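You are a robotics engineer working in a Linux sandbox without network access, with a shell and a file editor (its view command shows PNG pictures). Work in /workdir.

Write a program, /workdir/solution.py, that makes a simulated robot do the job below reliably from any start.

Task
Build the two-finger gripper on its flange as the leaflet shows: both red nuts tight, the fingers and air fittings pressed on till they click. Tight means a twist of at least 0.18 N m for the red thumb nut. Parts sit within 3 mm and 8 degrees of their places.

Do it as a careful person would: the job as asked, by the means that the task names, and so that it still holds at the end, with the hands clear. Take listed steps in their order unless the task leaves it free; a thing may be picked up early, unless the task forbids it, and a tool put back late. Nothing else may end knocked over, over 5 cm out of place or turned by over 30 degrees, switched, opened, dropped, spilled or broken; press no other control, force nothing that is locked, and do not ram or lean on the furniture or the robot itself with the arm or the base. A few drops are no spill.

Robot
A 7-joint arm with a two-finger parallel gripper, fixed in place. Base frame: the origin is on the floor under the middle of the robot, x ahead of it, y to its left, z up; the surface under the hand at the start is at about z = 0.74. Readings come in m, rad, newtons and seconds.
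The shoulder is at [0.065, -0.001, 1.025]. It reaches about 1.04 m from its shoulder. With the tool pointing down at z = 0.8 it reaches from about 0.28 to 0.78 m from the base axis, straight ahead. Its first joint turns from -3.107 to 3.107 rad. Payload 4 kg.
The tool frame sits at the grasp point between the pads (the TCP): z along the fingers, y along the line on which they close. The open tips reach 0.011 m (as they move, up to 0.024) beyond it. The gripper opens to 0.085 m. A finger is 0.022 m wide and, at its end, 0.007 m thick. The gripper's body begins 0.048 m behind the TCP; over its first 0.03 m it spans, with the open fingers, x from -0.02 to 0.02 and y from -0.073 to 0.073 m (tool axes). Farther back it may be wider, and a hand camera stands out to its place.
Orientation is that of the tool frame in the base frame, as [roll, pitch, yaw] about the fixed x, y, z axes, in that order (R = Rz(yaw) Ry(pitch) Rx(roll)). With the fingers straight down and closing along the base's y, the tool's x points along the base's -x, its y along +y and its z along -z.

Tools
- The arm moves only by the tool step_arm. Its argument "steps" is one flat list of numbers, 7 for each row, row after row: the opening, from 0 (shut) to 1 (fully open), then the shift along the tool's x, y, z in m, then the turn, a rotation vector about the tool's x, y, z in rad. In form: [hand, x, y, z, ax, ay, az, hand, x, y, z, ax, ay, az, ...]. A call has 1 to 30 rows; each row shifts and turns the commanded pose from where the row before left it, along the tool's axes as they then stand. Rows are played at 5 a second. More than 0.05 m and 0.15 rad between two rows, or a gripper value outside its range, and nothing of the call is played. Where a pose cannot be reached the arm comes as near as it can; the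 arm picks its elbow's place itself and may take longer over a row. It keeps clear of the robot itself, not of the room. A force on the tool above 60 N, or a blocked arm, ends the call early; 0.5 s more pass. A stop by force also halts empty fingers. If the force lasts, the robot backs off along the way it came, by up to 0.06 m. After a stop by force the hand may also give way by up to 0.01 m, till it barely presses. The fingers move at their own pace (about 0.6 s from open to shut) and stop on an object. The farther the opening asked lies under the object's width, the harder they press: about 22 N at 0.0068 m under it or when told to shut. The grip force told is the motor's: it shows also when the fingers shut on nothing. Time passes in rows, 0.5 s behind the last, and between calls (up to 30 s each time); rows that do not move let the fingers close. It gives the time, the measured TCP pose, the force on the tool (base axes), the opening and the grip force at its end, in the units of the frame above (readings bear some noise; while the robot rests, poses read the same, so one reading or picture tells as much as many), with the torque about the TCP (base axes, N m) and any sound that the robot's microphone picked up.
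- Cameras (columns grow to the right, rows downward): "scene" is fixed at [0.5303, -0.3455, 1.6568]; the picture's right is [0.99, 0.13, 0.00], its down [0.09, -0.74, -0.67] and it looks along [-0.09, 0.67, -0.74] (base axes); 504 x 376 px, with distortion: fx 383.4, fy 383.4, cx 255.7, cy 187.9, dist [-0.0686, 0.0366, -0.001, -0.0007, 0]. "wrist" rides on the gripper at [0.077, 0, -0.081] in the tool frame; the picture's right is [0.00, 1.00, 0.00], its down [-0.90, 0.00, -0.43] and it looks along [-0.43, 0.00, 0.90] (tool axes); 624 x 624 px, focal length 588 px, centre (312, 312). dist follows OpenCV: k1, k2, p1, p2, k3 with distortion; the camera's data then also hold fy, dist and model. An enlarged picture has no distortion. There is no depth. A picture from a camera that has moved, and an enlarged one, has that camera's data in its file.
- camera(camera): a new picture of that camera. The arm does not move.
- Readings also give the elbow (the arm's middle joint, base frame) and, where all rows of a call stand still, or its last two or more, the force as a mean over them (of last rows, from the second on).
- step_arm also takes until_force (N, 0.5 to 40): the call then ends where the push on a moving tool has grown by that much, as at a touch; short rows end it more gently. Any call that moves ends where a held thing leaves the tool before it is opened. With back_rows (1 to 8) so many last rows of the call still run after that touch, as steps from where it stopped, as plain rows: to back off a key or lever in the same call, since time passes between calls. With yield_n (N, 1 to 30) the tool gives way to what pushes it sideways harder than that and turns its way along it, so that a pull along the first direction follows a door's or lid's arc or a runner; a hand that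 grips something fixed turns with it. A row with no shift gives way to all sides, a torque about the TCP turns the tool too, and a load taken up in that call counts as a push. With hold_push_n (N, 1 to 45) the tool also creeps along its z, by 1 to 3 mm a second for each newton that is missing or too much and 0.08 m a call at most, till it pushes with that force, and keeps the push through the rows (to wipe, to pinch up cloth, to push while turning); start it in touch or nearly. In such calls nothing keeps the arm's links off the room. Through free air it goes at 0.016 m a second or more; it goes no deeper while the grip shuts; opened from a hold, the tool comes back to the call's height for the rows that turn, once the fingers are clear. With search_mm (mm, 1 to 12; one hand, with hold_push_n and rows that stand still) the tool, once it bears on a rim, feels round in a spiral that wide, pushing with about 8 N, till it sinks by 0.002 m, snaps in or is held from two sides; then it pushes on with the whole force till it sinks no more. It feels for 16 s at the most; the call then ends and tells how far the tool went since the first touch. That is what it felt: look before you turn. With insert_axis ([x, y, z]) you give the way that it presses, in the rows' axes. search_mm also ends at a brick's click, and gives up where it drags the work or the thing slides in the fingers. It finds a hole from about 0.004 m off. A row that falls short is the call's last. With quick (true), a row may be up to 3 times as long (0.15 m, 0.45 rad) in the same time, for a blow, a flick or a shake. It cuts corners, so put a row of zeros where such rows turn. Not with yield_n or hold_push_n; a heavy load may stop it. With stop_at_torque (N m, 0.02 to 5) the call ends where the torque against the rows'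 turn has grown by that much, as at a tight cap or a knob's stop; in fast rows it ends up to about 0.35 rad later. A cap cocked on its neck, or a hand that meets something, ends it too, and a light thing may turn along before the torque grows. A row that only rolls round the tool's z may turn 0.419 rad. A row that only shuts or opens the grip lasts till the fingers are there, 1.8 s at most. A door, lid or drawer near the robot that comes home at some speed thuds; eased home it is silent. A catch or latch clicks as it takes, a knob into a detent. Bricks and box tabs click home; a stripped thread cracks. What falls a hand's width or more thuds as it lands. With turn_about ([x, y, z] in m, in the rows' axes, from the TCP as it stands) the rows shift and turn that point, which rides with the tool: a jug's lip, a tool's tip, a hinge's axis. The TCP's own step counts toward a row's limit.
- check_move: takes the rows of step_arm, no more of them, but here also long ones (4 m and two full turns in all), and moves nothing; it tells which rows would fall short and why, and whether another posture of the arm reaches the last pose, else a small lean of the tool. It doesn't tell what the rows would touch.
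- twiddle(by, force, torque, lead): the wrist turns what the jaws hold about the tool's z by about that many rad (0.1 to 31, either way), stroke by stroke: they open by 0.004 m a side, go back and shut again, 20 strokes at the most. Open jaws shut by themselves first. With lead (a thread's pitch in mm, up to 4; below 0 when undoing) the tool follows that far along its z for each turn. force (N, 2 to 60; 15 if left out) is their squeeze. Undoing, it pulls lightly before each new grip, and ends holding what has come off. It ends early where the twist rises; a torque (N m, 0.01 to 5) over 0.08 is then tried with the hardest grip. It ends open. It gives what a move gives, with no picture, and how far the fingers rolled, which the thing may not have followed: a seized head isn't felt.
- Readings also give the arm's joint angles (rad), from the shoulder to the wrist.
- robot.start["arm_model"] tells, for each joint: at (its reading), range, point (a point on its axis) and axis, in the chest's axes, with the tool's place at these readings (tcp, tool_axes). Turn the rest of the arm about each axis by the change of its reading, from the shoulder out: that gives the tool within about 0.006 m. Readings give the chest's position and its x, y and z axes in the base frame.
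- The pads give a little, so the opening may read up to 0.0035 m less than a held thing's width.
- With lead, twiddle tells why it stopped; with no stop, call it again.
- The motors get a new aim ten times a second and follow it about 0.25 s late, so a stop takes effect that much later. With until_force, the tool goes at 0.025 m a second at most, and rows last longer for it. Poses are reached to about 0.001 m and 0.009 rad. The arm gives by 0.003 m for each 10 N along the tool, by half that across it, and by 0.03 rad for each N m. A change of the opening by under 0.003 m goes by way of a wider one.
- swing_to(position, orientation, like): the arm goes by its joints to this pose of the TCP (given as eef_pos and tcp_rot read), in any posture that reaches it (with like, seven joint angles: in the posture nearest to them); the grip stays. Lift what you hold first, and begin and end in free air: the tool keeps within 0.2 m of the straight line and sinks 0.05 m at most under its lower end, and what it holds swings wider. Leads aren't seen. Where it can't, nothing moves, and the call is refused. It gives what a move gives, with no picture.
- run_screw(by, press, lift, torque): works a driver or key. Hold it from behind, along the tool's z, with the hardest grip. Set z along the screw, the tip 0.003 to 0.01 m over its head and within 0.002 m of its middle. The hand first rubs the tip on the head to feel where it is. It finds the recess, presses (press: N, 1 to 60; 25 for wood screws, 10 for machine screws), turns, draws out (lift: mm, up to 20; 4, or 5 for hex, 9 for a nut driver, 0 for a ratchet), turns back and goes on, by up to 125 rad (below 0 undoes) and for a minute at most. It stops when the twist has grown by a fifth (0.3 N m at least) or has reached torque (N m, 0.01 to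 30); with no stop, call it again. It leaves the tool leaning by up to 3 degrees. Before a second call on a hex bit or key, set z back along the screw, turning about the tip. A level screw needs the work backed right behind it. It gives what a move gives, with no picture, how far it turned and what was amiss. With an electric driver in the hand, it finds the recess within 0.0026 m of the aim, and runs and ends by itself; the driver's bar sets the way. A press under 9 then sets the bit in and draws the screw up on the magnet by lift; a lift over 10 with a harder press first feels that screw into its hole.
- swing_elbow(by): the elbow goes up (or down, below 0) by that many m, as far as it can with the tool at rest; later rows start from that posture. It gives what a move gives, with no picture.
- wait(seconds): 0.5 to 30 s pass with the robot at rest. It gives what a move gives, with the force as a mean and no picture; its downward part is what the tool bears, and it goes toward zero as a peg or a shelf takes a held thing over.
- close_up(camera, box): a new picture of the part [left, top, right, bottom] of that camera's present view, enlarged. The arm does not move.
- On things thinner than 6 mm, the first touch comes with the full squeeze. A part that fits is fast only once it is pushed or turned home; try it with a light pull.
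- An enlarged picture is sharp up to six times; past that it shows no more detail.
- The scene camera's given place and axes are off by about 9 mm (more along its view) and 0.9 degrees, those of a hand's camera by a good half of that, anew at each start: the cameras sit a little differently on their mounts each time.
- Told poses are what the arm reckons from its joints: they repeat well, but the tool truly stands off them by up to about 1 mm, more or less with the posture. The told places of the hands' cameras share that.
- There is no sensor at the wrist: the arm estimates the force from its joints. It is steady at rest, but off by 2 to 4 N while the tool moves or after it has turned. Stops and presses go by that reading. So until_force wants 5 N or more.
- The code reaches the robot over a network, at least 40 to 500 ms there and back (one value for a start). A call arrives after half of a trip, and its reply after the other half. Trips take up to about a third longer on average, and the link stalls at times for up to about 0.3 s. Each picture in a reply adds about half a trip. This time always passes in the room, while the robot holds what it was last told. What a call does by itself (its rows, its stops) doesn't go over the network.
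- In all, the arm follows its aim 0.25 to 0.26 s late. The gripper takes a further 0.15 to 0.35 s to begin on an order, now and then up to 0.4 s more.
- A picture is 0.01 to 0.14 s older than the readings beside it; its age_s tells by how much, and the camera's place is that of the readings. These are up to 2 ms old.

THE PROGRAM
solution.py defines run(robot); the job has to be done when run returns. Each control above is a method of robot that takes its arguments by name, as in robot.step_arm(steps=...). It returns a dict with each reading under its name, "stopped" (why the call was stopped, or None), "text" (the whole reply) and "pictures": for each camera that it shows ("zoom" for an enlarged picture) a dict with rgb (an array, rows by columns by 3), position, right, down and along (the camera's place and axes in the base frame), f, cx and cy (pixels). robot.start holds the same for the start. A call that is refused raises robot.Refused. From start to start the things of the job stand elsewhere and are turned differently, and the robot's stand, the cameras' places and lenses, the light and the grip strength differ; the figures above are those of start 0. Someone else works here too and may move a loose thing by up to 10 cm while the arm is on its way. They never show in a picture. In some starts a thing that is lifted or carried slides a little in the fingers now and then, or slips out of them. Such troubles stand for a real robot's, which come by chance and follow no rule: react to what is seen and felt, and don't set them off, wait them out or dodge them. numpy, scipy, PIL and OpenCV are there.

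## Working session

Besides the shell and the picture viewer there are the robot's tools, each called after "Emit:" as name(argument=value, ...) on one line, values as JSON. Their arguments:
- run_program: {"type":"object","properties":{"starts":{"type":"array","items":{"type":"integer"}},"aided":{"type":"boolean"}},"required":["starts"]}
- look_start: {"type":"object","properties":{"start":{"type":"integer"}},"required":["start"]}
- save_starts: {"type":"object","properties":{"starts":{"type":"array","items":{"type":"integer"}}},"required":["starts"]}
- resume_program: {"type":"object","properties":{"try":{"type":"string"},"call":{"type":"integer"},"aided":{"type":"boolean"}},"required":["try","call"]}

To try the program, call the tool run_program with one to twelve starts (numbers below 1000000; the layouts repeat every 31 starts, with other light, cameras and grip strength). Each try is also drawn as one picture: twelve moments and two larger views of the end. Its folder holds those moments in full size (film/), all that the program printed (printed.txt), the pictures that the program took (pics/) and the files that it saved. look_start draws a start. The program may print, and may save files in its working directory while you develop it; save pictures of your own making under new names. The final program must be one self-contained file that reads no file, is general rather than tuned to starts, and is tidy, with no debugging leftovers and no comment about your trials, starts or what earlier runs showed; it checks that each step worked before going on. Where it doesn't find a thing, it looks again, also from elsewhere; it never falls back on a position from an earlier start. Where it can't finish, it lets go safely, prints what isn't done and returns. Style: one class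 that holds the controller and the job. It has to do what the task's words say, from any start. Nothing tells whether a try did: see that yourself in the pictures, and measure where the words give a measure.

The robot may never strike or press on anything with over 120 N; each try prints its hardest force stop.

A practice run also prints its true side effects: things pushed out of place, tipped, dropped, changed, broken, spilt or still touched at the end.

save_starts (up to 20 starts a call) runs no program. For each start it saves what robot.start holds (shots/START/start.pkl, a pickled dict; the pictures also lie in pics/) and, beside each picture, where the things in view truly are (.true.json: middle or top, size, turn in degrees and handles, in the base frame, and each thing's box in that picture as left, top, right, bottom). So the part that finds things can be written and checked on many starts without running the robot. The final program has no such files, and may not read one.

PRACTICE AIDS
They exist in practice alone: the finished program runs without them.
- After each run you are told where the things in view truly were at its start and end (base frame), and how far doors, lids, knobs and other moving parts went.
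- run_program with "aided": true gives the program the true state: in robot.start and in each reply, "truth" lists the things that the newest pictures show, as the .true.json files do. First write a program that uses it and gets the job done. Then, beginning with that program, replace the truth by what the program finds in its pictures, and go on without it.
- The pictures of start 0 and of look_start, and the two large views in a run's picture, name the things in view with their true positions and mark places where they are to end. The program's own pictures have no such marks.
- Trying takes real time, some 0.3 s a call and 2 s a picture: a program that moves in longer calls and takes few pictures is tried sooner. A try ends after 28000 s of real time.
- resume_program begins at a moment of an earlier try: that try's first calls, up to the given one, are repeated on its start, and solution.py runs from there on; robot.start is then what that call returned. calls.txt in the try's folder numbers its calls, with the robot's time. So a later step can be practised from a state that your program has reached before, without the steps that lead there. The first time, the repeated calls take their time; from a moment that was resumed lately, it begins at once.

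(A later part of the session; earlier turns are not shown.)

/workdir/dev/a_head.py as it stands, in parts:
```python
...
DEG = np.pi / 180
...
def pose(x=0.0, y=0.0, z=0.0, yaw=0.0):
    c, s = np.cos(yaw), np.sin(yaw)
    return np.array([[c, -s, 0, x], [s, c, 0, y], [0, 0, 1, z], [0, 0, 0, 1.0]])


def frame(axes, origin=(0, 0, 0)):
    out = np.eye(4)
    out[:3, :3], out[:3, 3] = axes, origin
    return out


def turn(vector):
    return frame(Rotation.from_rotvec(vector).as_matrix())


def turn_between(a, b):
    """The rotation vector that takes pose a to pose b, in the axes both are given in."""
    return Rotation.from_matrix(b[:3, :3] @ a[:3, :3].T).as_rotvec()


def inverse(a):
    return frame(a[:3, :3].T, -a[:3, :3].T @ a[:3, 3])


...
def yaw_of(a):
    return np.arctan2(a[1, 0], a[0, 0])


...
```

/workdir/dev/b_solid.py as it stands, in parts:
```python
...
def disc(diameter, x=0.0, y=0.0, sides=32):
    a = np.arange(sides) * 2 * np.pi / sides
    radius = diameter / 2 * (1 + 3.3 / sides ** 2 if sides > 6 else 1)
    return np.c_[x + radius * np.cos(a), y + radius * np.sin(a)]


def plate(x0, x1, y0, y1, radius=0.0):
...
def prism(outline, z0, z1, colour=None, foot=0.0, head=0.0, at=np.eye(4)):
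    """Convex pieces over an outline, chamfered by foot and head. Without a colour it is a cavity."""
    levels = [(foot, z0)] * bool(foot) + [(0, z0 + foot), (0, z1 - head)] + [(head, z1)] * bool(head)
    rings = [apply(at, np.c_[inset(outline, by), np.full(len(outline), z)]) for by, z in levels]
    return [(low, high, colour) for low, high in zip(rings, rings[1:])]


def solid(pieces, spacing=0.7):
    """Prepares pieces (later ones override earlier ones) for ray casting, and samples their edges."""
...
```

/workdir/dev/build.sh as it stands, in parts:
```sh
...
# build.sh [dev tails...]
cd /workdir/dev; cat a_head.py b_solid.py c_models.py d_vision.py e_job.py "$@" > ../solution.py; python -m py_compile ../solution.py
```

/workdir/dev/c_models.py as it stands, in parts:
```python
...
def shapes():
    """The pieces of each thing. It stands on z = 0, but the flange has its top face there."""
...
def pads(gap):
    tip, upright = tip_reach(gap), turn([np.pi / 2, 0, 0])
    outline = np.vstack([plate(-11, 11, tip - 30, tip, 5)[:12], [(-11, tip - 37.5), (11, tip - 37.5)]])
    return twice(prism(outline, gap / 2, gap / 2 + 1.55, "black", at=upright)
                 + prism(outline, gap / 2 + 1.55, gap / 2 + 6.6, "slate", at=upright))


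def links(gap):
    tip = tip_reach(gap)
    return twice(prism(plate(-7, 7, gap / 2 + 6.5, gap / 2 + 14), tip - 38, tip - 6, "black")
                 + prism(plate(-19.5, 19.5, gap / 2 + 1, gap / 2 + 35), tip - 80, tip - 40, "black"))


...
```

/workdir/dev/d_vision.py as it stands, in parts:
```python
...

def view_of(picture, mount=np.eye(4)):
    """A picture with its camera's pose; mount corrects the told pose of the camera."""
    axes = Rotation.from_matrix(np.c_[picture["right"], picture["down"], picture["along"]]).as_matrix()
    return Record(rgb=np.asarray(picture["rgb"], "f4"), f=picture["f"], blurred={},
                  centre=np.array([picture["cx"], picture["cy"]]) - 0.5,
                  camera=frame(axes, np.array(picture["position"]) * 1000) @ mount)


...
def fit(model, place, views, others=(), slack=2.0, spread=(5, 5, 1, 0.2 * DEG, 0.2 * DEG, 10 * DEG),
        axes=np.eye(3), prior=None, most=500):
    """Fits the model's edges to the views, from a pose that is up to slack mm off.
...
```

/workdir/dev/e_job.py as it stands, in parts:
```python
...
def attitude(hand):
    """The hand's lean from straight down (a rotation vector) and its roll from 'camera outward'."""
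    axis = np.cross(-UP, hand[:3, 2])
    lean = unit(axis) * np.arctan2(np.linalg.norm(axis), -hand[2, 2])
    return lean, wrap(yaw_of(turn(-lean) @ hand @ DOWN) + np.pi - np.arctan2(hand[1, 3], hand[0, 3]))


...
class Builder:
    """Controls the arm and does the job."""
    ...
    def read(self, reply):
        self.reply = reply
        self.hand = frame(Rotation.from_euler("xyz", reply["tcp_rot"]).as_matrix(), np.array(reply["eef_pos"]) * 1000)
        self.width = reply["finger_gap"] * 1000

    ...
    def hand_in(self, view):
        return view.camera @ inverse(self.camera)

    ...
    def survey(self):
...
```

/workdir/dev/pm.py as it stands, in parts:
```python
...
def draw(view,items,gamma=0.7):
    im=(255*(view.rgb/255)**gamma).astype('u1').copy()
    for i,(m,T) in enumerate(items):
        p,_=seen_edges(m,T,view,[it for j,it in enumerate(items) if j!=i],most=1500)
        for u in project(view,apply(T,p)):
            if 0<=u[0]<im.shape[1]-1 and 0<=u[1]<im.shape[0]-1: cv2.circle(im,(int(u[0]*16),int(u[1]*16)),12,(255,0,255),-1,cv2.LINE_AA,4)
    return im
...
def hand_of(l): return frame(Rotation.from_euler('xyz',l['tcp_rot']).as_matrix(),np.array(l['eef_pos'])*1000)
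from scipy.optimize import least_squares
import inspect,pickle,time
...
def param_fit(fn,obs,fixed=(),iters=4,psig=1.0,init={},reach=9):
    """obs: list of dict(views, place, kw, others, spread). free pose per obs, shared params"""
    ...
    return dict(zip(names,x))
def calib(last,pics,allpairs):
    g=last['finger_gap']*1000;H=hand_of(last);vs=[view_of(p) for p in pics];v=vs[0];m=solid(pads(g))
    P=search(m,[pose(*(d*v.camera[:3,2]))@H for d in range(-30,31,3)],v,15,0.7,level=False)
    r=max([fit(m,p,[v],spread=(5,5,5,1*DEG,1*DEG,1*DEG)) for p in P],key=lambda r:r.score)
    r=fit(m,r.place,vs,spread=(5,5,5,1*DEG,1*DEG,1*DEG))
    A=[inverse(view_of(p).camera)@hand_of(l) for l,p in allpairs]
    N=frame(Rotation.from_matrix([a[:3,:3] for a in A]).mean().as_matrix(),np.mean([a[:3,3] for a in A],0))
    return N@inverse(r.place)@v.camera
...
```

View /tmp/m.png

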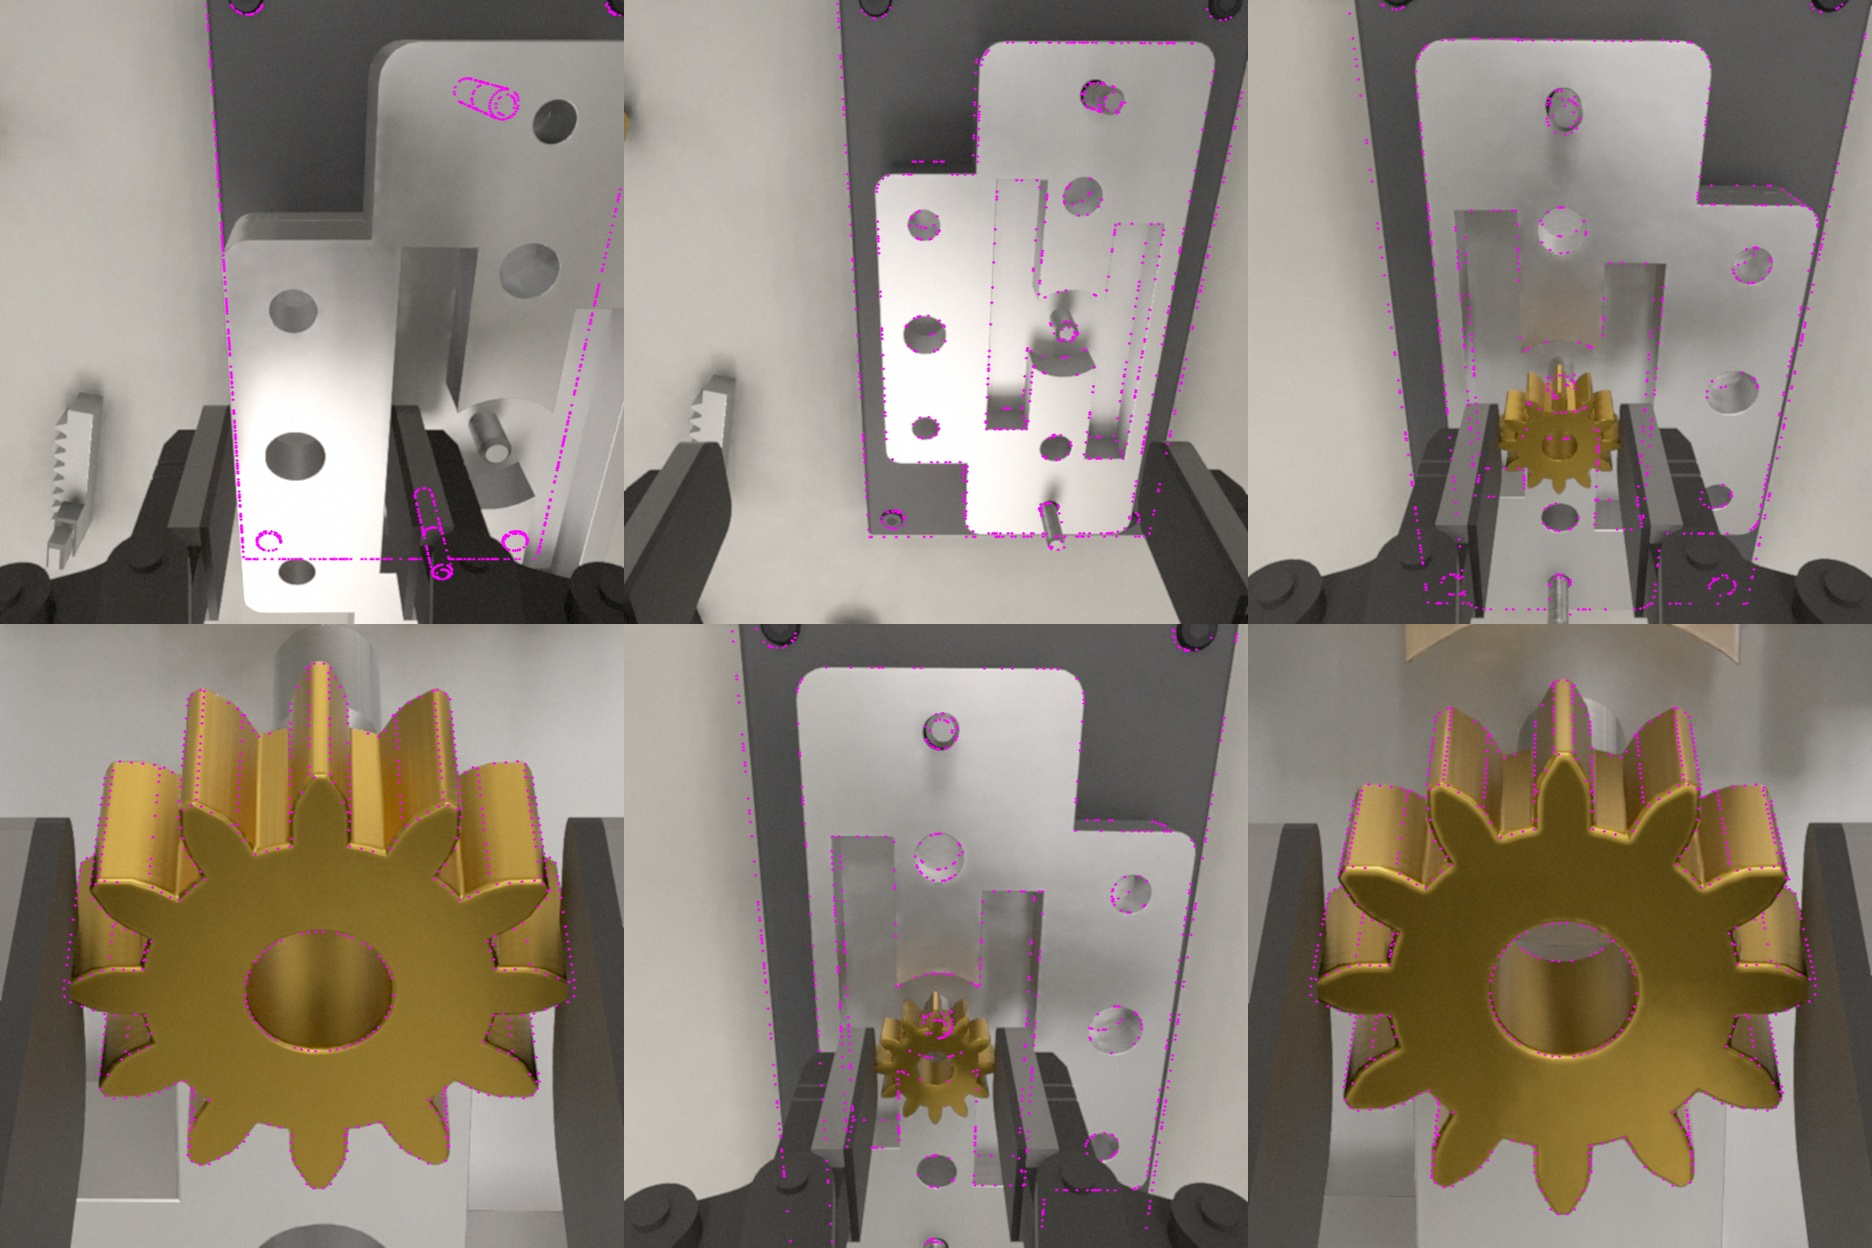

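```bash
cd /workdir/dev; cat > ld.py <<'E'
import numpy as np,json,glob,pickle,os,sys
for f in ('a_head','b_solid','c_models','d_vision','e_job','z_dev'): exec(open(f'/workdir/dev/{f}.py').read())
np.set_printoptions(suppress=True,linewidth=200,precision=2)
def sheet(ims,cols=3,out='/tmp/m.png',size=None):
    if size: ims=[cv2.resize(i,(size,size),interpolation=cv2.INTER_AREA) for i in ims]
    ims=list(ims)+[np.zeros_like(ims[0])]*(-len(ims)%cols)
    cv2.imwrite(out,np.vstack([np.hstack(ims[i:i+cols]) for i in range(0,len(ims),cols)])[...,::-1])
def load(run):
    d=glob.glob(f'/workdir/runs/{run}*')[0];L=pickle.load(open(d+'/log.pkl','rb'))
    for i,(n,kw,rep) in enumerate(L):
        if i and 'pictures' in rep:
            for c,p in rep['pictures'].items():
                fs=glob.glob(f'{d}/pics/{i:03d}_*.png')
                if fs: p['rgb']=cv2.imread(fs[0])[...,::-1].copy()
    return L
def hand_of(l): return frame(Rotation.from_euler('xyz',l['tcp_rot']).as_matrix(),np.array(l['eef_pos'])*1000)
def last_reading(L,i):
    while 'eef_pos' not in L[i][2]: i-=1
    return L[i][2]
def aims(L):
    a=hand_of(L[0][2]);out=[a]
    for n,kw,rep in L[1:]:
        if n=='step_arm':
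            for r in np.reshape(kw['steps'],(-1,7)): a=a@pose(*r[1:4]*1000)@turn(r[4:])
            if rep['stopped']: a=hand_of(rep)
        out.append(a)
    return out
class Replay:
    class Refused(Exception): pass
    def __init__(s,L,n=0): s.L=L;s.n=n;s.start=L[0][2]
    def __getattr__(s,name):
        def call(**kw):
            s.n+=1
            assert s.L[s.n][0]==name,(s.n,s.L[s.n][0],name)
            return s.L[s.n][2]
        return call
E
cat > t6.py <<'E'
from ld import *
L=load('010');os.chdir('/tmp');print(os.listdir('/workdir/runs/010_start1/pics')[:20])
b=Builder(Replay(L));views=b.survey();A=aims(L)
print(b.camera,b.mount)
base=pose(365,365,755,-45*DEG)
for i,(n,kw,rep) in enumerate(L):
    if n=='camera':
        v=view_of(rep['pictures']['wrist'],b.mount);H=hand_of(last_reading(L,i));Hc=b.hand_in(v)
        raw=inverse(H)@view_of(rep['pictures']['wrist']).camera
        for name in ('flange','housing'):
            if name=='housing' and i<36: continue
            g=last_reading(L,i)['finger_gap']*1000
            oth=[(solid(pads(g)+links(g),30),Hc)]+([(b.models['housing'],base)] if i>=36 and name=='flange' else [])
            r=fit(b.models[name],base,[v],oth,slack=3,spread=(5,5,5,.05*DEG,.05*DEG,1*DEG),most=1500)
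            if r.count<300: continue
            f=lambda X:np.r_[(X@inverse(Hc)@r.place)[:3,3]-base[:3,3],turn_between(base,X@inverse(Hc)@r.place)[2]/DEG]
            print(i,name,f'{r.score:.2f}',r.count,'cam',f(Hc),'tcp',f(H),'aim',f(A[i]),'raw',raw[:3,3],round(attitude(H)[1]/DEG))
print(L[48][2]['text'])
E
python t6.py
```

```text
['024_wrist.json', '066_zoom.json', '007_zoom.json', '029_wrist.png', '016_wrist.json', '050_wrist.json', '005_wrist.json', '000_scene.png', '071_wrist.json', '037_wrist.json', '071_wrist.png', '021_wrist.json', '077_wrist.png', '000_wrist.json', '060_zoom.json', '000_scene.json', '005_wrist.png', '051_zoom.json', '065_wrist.png', '029_wrist.json']Traceback (most recent call last):
  File "/workdir/dev/t6.py", line 3, in <module>
    b=Builder(Replay(L));views=b.survey();A=aims(L)
                               ~~~~~~~~^^
  File "<string>", line 159, in survey
  File "<string>", line 122, in look
  File "<string>", line 6, in view_of
KeyError: 'rgb'
```

```bash
cd /workdir/dev; python - <<'E'
s=open('ld.py').read()
s=s.replace("""    for i,(n,kw,rep) in enumerate(L):
        if i and 'pictures' in rep:
            for c,p in rep['pictures'].items():
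                fs=glob.glob(f'{d}/pics/{i:03d}_*.png')
                if fs: p['rgb']=cv2.imread(fs[0])[...,::-1].copy()
""","""    fs=sorted(glob.glob(f'{d}/pics/*.png'),key=lambda f:int(os.path.basename(f).split('_')[0]))
    ps=[p for n,kw,rep in L[1:] for c,p in rep.get('pictures',{}).items()]
    for p,f in zip(ps[::-1],fs[::-1]): p['rgb']=cv2.imread(f)[...,::-1].copy()
""")
open('ld.py','w').write(s)
E
python t6.py
```

```text
['024_wrist.json', '066_zoom.json', '007_zoom.json', '029_wrist.png', '016_wrist.json', '050_wrist.json', '005_wrist.json', '000_scene.png', '071_wrist.json', '037_wrist.json', '071_wrist.png', '021_wrist.json', '077_wrist.png', '000_wrist.json', '060_zoom.json', '000_scene.json', '005_wrist.png', '051_zoom.json', '065_wrist.png', '029_wrist.json']
[[  0.    -0.9   -0.43  81.83]
 [  1.    -0.     0.     0.11]
 [ -0.    -0.43   0.9  -83.65]
 [  0.     0.     0.     1.  ]] [[ 1.   -0.    0.   -0.92]
 [ 0.    1.   -0.   -3.39]
 [-0.    0.    1.   -1.88]
 [ 0.    0.    0.    1.  ]]
4 flange 0.96 1075 cam [-1.3   0.72 -2.94  0.19] tcp [-1.3   0.72 -2.94  0.19] aim [-1.72 -0.02 -2.92 -0.1 ] raw [ 77.95   1.03 -83.41] 0
7 flange 0.96 1075 cam [-1.34  0.71 -2.97  0.19] tcp [-1.29  0.59 -3.05  0.19] aim [-1.71 -0.15 -3.03 -0.1 ] raw [ 77.95   1.03 -83.41] 0
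9 flange 0.98 1562 cam [-0.1   0.14 -1.55  0.13] tcp [ 0.4  -1.03 -1.05  0.05] aim [-0.38 -0.31 -1.54  0.09] raw [ 77.53   0.52 -83.02] 0
11 flange 0.97 1069 cam [ 1.33 -0.35 -2.56  0.09] tcp [ 2.23 -1.94 -1.79 -0.07] aim [ 2.62 -1.84 -2.51  0.02] raw [ 77.56  -0.07 -83.04] 0
21 flange 0.93 1391 cam [ 0.43 -0.71 -1.29  0.24] tcp [ 0.11  0.94 -1.28  0.14] aim [ 0.24 -0.62 -1.82 -0.09] raw [ 76.14  -0.34 -83.5 ] 90
29 flange 0.44 783 cam [1.3  0.32 7.9  0.01] tcp [ 0.61  1.48  8.23 -0.15] aim [ 1.28  0.75  8.34 -0.14] raw [ 76.35   0.2  -83.1 ] 90
36 flange 0.93 1168 cam [ 0.43 -0.84 -1.42  0.23] tcp [-0.04  0.39 -1.22  0.16] aim [ 1.22 -0.52 -1.22 -0.06] raw [ 76.39  -0.04 -83.27] 91
36 housing 0.90 1877 cam [ 0.13 -0.56  0.53  0.6 ] tcp [-0.34  0.67  0.73  0.53] aim [ 0.91 -0.24  0.72  0.31] raw [ 76.39  -0.04 -83.27] 91
45 flange 0.93 651 cam [-0.47  1.12 -1.56  0.24] tcp [-0.71  0.28 -1.43  0.09] aim [ 0.03 -1.45 -1.83 -0.21] raw [ 77.52  -0.22 -83.29] -89
45 housing 0.81 1412 cam [-0.51  1.52  0.51  0.6 ] tcp [-0.75  0.69  0.64  0.45] aim [-0.01 -1.04  0.23  0.15] raw [ 77.52  -0.22 -83.29] -89
50 flange 0.96 549 cam [-0.61  0.83 -1.35  0.33] tcp [-0.56  0.17 -1.2   0.24] aim [-0.37  0.07 -0.71  0.16] raw [ 77.38   0.16 -83.29] -89
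50 housing 0.86 1349 cam [-0.49  1.26  0.48  0.58] tcp [-0.44  0.59  0.64  0.5 ] aim [-0.26  0.48  1.13  0.41] raw [ 77.38   0.16 -83.29] -89
55 flange 0.97 600 cam [-0.34  0.92 -1.76  0.28] tcp [-0.4  -0.   -1.22  0.15] aim [ 0.17 -0.63 -1.84  0.14] raw [ 77.43  -0.16 -82.84] -90
55 housing 0.84 1318 cam [-0.37  1.37  0.31  0.6 ] tcp [-0.44  0.44  0.85  0.48] aim [ 0.13 -0.19  0.23  0.47] raw [ 77.43  -0.16 -82.84] -90
60 flange 0.96 608 cam [-0.31  0.67 -1.89  0.27] tcp [-0.39  0.15 -1.41  0.13] aim [ 0.17 -0.44 -1.61  0.16] raw [ 77.43   0.13 -83.06] -90
60 housing 0.86 1356 cam [-0.36  1.12  0.21  0.57] tcp [-0.45  0.59  0.68  0.44] aim [0.11 0.01 0.48 0.47] raw [ 77.43   0.13 -83.06] -90
t: 92.2
eef_pos: [0.3637, 0.3682, 0.8027]
tcp_rot: [-3.14, 0.005, -0.772]
ft_force: [-0.3, -0.6, 1.8]
ft_torque: [0.08, 0.06, 0.04]
finger_gap: 0.0272
finger_force: 28.6
joint angles: [0.716, 0.714, -0.246, 1.719, 0.234, 0.735, -1.85]
elbow: [0.2711, 0.176, 1.3439]
joints allow a turn about the tool's z of: [2.269, -5.585]
chest position: [0.0, -0.0001, 1.0249]
chest axes: [[1.0, 0.0, 0.0], [0.0, 1.0, 0.0], [0.0, 0.0, 1.0]]
stopped in row 7: the force on the tool changed by as much as was asked; the commanded pose now lies on the row's line, as far along as the tool got
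```

```bash
cd /workdir/dev; python - <<'E'
import re
s=open('d_vision.py').read()
s=s.replace('''def view_of(picture, mount=np.eye(4)):
    """A picture with its camera's pose; mount corrects the told pose of the camera."""
    axes = Rotation.from_matrix(np.c_[picture["right"], picture["down"], picture["along"]]).as_matrix()
    return Record(rgb=np.asarray(picture["rgb"], "f4"), f=picture["f"], blurred={},
                  centre=np.array([picture["cx"], picture["cy"]]) - 0.5,
                  camera=frame(axes, np.array(picture["position"]) * 1000) @ mount)
''','''def told_camera(picture):
    axes = Rotation.from_matrix(np.c_[picture["right"], picture["down"], picture["along"]]).as_matrix()
    return frame(axes, np.array(picture["position"]) * 1000)


def view_of(picture, camera):
    return Record(rgb=np.asarray(picture["rgb"], "f4"), f=picture["f"], camera=camera, blurred={},
                  centre=np.array([picture["cx"], picture["cy"]]) - 0.5)
''')
open('d_vision.py','w').write(s)
E
cat > t7.py <<'E'
from ld import *
# is a zoom's camera the same as the native one?
L=load('010')
for i,(n,kw,rep) in enumerate(L):
    if n=='close_up' and i<60:
        z=rep['pictures']['zoom'];j=i
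        while L[j][0]!='camera': j-=1
        p=L[j][2]['pictures']['wrist'];print(kw,z['f'],z['cx'],z['cy'],np.array(z['position'])-p['position'],np.array(z['along'])-p['along'],p['age_s'])
E
python t7.py; sed -n 1,200p pm.py | grep -n "def param_fit" 
```

```text
{'camera': 'wrist', 'box': [417, 417, 623, 623]} 1781.1 -318.1 -318.1 [0. 0. 0.] [0. 0. 0.] 0.044
{'camera': 'wrist', 'box': [0, 418, 205, 623]} 1789.8 949.7 -322.7 [0. 0. 0.] [-0.  0.  0.] 0.044
{'camera': 'wrist', 'box': [258, 256, 374, 372]} 3163.0 290.5 301.2 [0. 0. 0.] [0. 0. 0.] 0.038
{'camera': 'wrist', 'box': [233, 356, 386, 509]} 2398.1 322.2 -179.5 [0. 0. 0.] [0. 0. 0.] 0.032
{'camera': 'wrist', 'box': [234, 353, 386, 505]} 2413.8 320.2 -168.3 [-0.  0. -0.] [-0. -0.  0.] 0.031
{'camera': 'wrist', 'box': [234, 353, 388, 507]} 2382.5 316.1 -166.1 [-0.  0. -0.] [-0. -0.  0.] 0.036
77:def param_fit(fn,obs,fixed=(),iters=4,psig=1.0,init={},reach=9):
```

```bash
cd /workdir/dev; cat > t7.py <<'E'
from ld import *
src=open('pm.py').read();exec(src[src.index('from scipy.optimize'):src.index('def calib')])
def flange(l=99.8,y0=66.,y1=46.,h=16.,c=1.,ds=6.,zs=18.5,H=34.5,cs=1.,xs=68.,bx=90.,by0=56.,by1=36.,bd=8.8,bh=1.):
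    P=prism(plate(-l,l,-y0,y1),-h,0,'slate',head=c)
    for x in (-xs,xs): P+=prism(disc(ds,x),0,zs,'black')+prism(disc(ds,x),zs,H,'steel',head=cs)
    for x in (-bx,bx):
        for y in (-by0,by1): P+=prism(disc(bd,x,y),0,bh,'black')
    return P
L=load('010');cam=np.array([[0,-.9028,-.43,81.83],[1,0,0,.11],[0,-.43,.9028,-83.65],[0,0,0,1]])
M=None
p=L[4][2]['pictures']['wrist'];H=hand_of(L[3][2]);vs=[view_of(L[i][2]['pictures'][k],told_camera(p)) for i,k in ((4,'wrist'),(5,'zoom'),(6,'zoom'))]
m=solid(pads(85.1));r=fit(m,vs[0].camera@inverse(cam),vs,spread=(5,5,5,DEG,DEG,DEG));cam=inverse(r.place)@vs[0].camera;print(cam,r.score,r.doubt)
hm=solid(shapes()['housing']);obs=[];base=pose(365,365.3,755.6,-44.9*DEG)
for i in (9,21,36,45,50,55):
    rd=last_reading(L,i);H=hand_of(rd);g=rd['finger_gap']*1000
    v=view_of(L[i][2]['pictures']['wrist'],H@cam);oth=[(solid(pads(g)+links(g),30),H)]
    if i>=36: oth.append((hm,base))
    obs.append(dict(views=[v],place=base,spread=(1,1,.15,.03*DEG,.03*DEG,.3*DEG),others=oth))
p=param_fit(flange,obs,iters=6,psig=1,fixed=('cs','ds','c'))
for o in obs: print(o['place'][:3,3],yaw_of(o['place'])/DEG)
ims=[cv2.resize(draw(o['views'][0],[(o['model'],o['place'])]),None,fx=1.5,fy=1.5,interpolation=cv2.INTER_CUBIC) for o in obs[1:3]]
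ims+=[cv2.resize(draw(o['views'][0],[]),None,fx=1.5,fy=1.5,interpolation=cv2.INTER_CUBIC) for o in obs[1:3]]
sheet(ims,2)
E
python t7.py
```

```text
[[  0.    -0.9   -0.43  81.84]
 [  1.    -0.     0.     0.11]
 [ -0.    -0.43   0.9  -83.66]
 [  0.     0.     0.     1.  ]] 0.8466072721912774 [0.01 0.01 0.01 0.   0.   0.  ]
flange l=99.65, y0=65.86, y1=45.59, h=16.00?, zs=18.33?, H=33.80, xs=68.01, bx=90.06, by0=56.16, by1=35.86, bd=9.00, bh=0.31? scores [0.98 0.97 0.97 0.85 0.86 0.84]
[365.45 364.16 755.88] -44.937100293879574
[364.97 366.1  755.41] -44.832273061736934
[364.85 365.46 755.53] -44.815757386834
[364.5  365.42 755.36] -44.93674335490342
[364.78 365.29 755.42] -44.85261942630623
[364.78 365.24 755.53] -44.93120278288095
```

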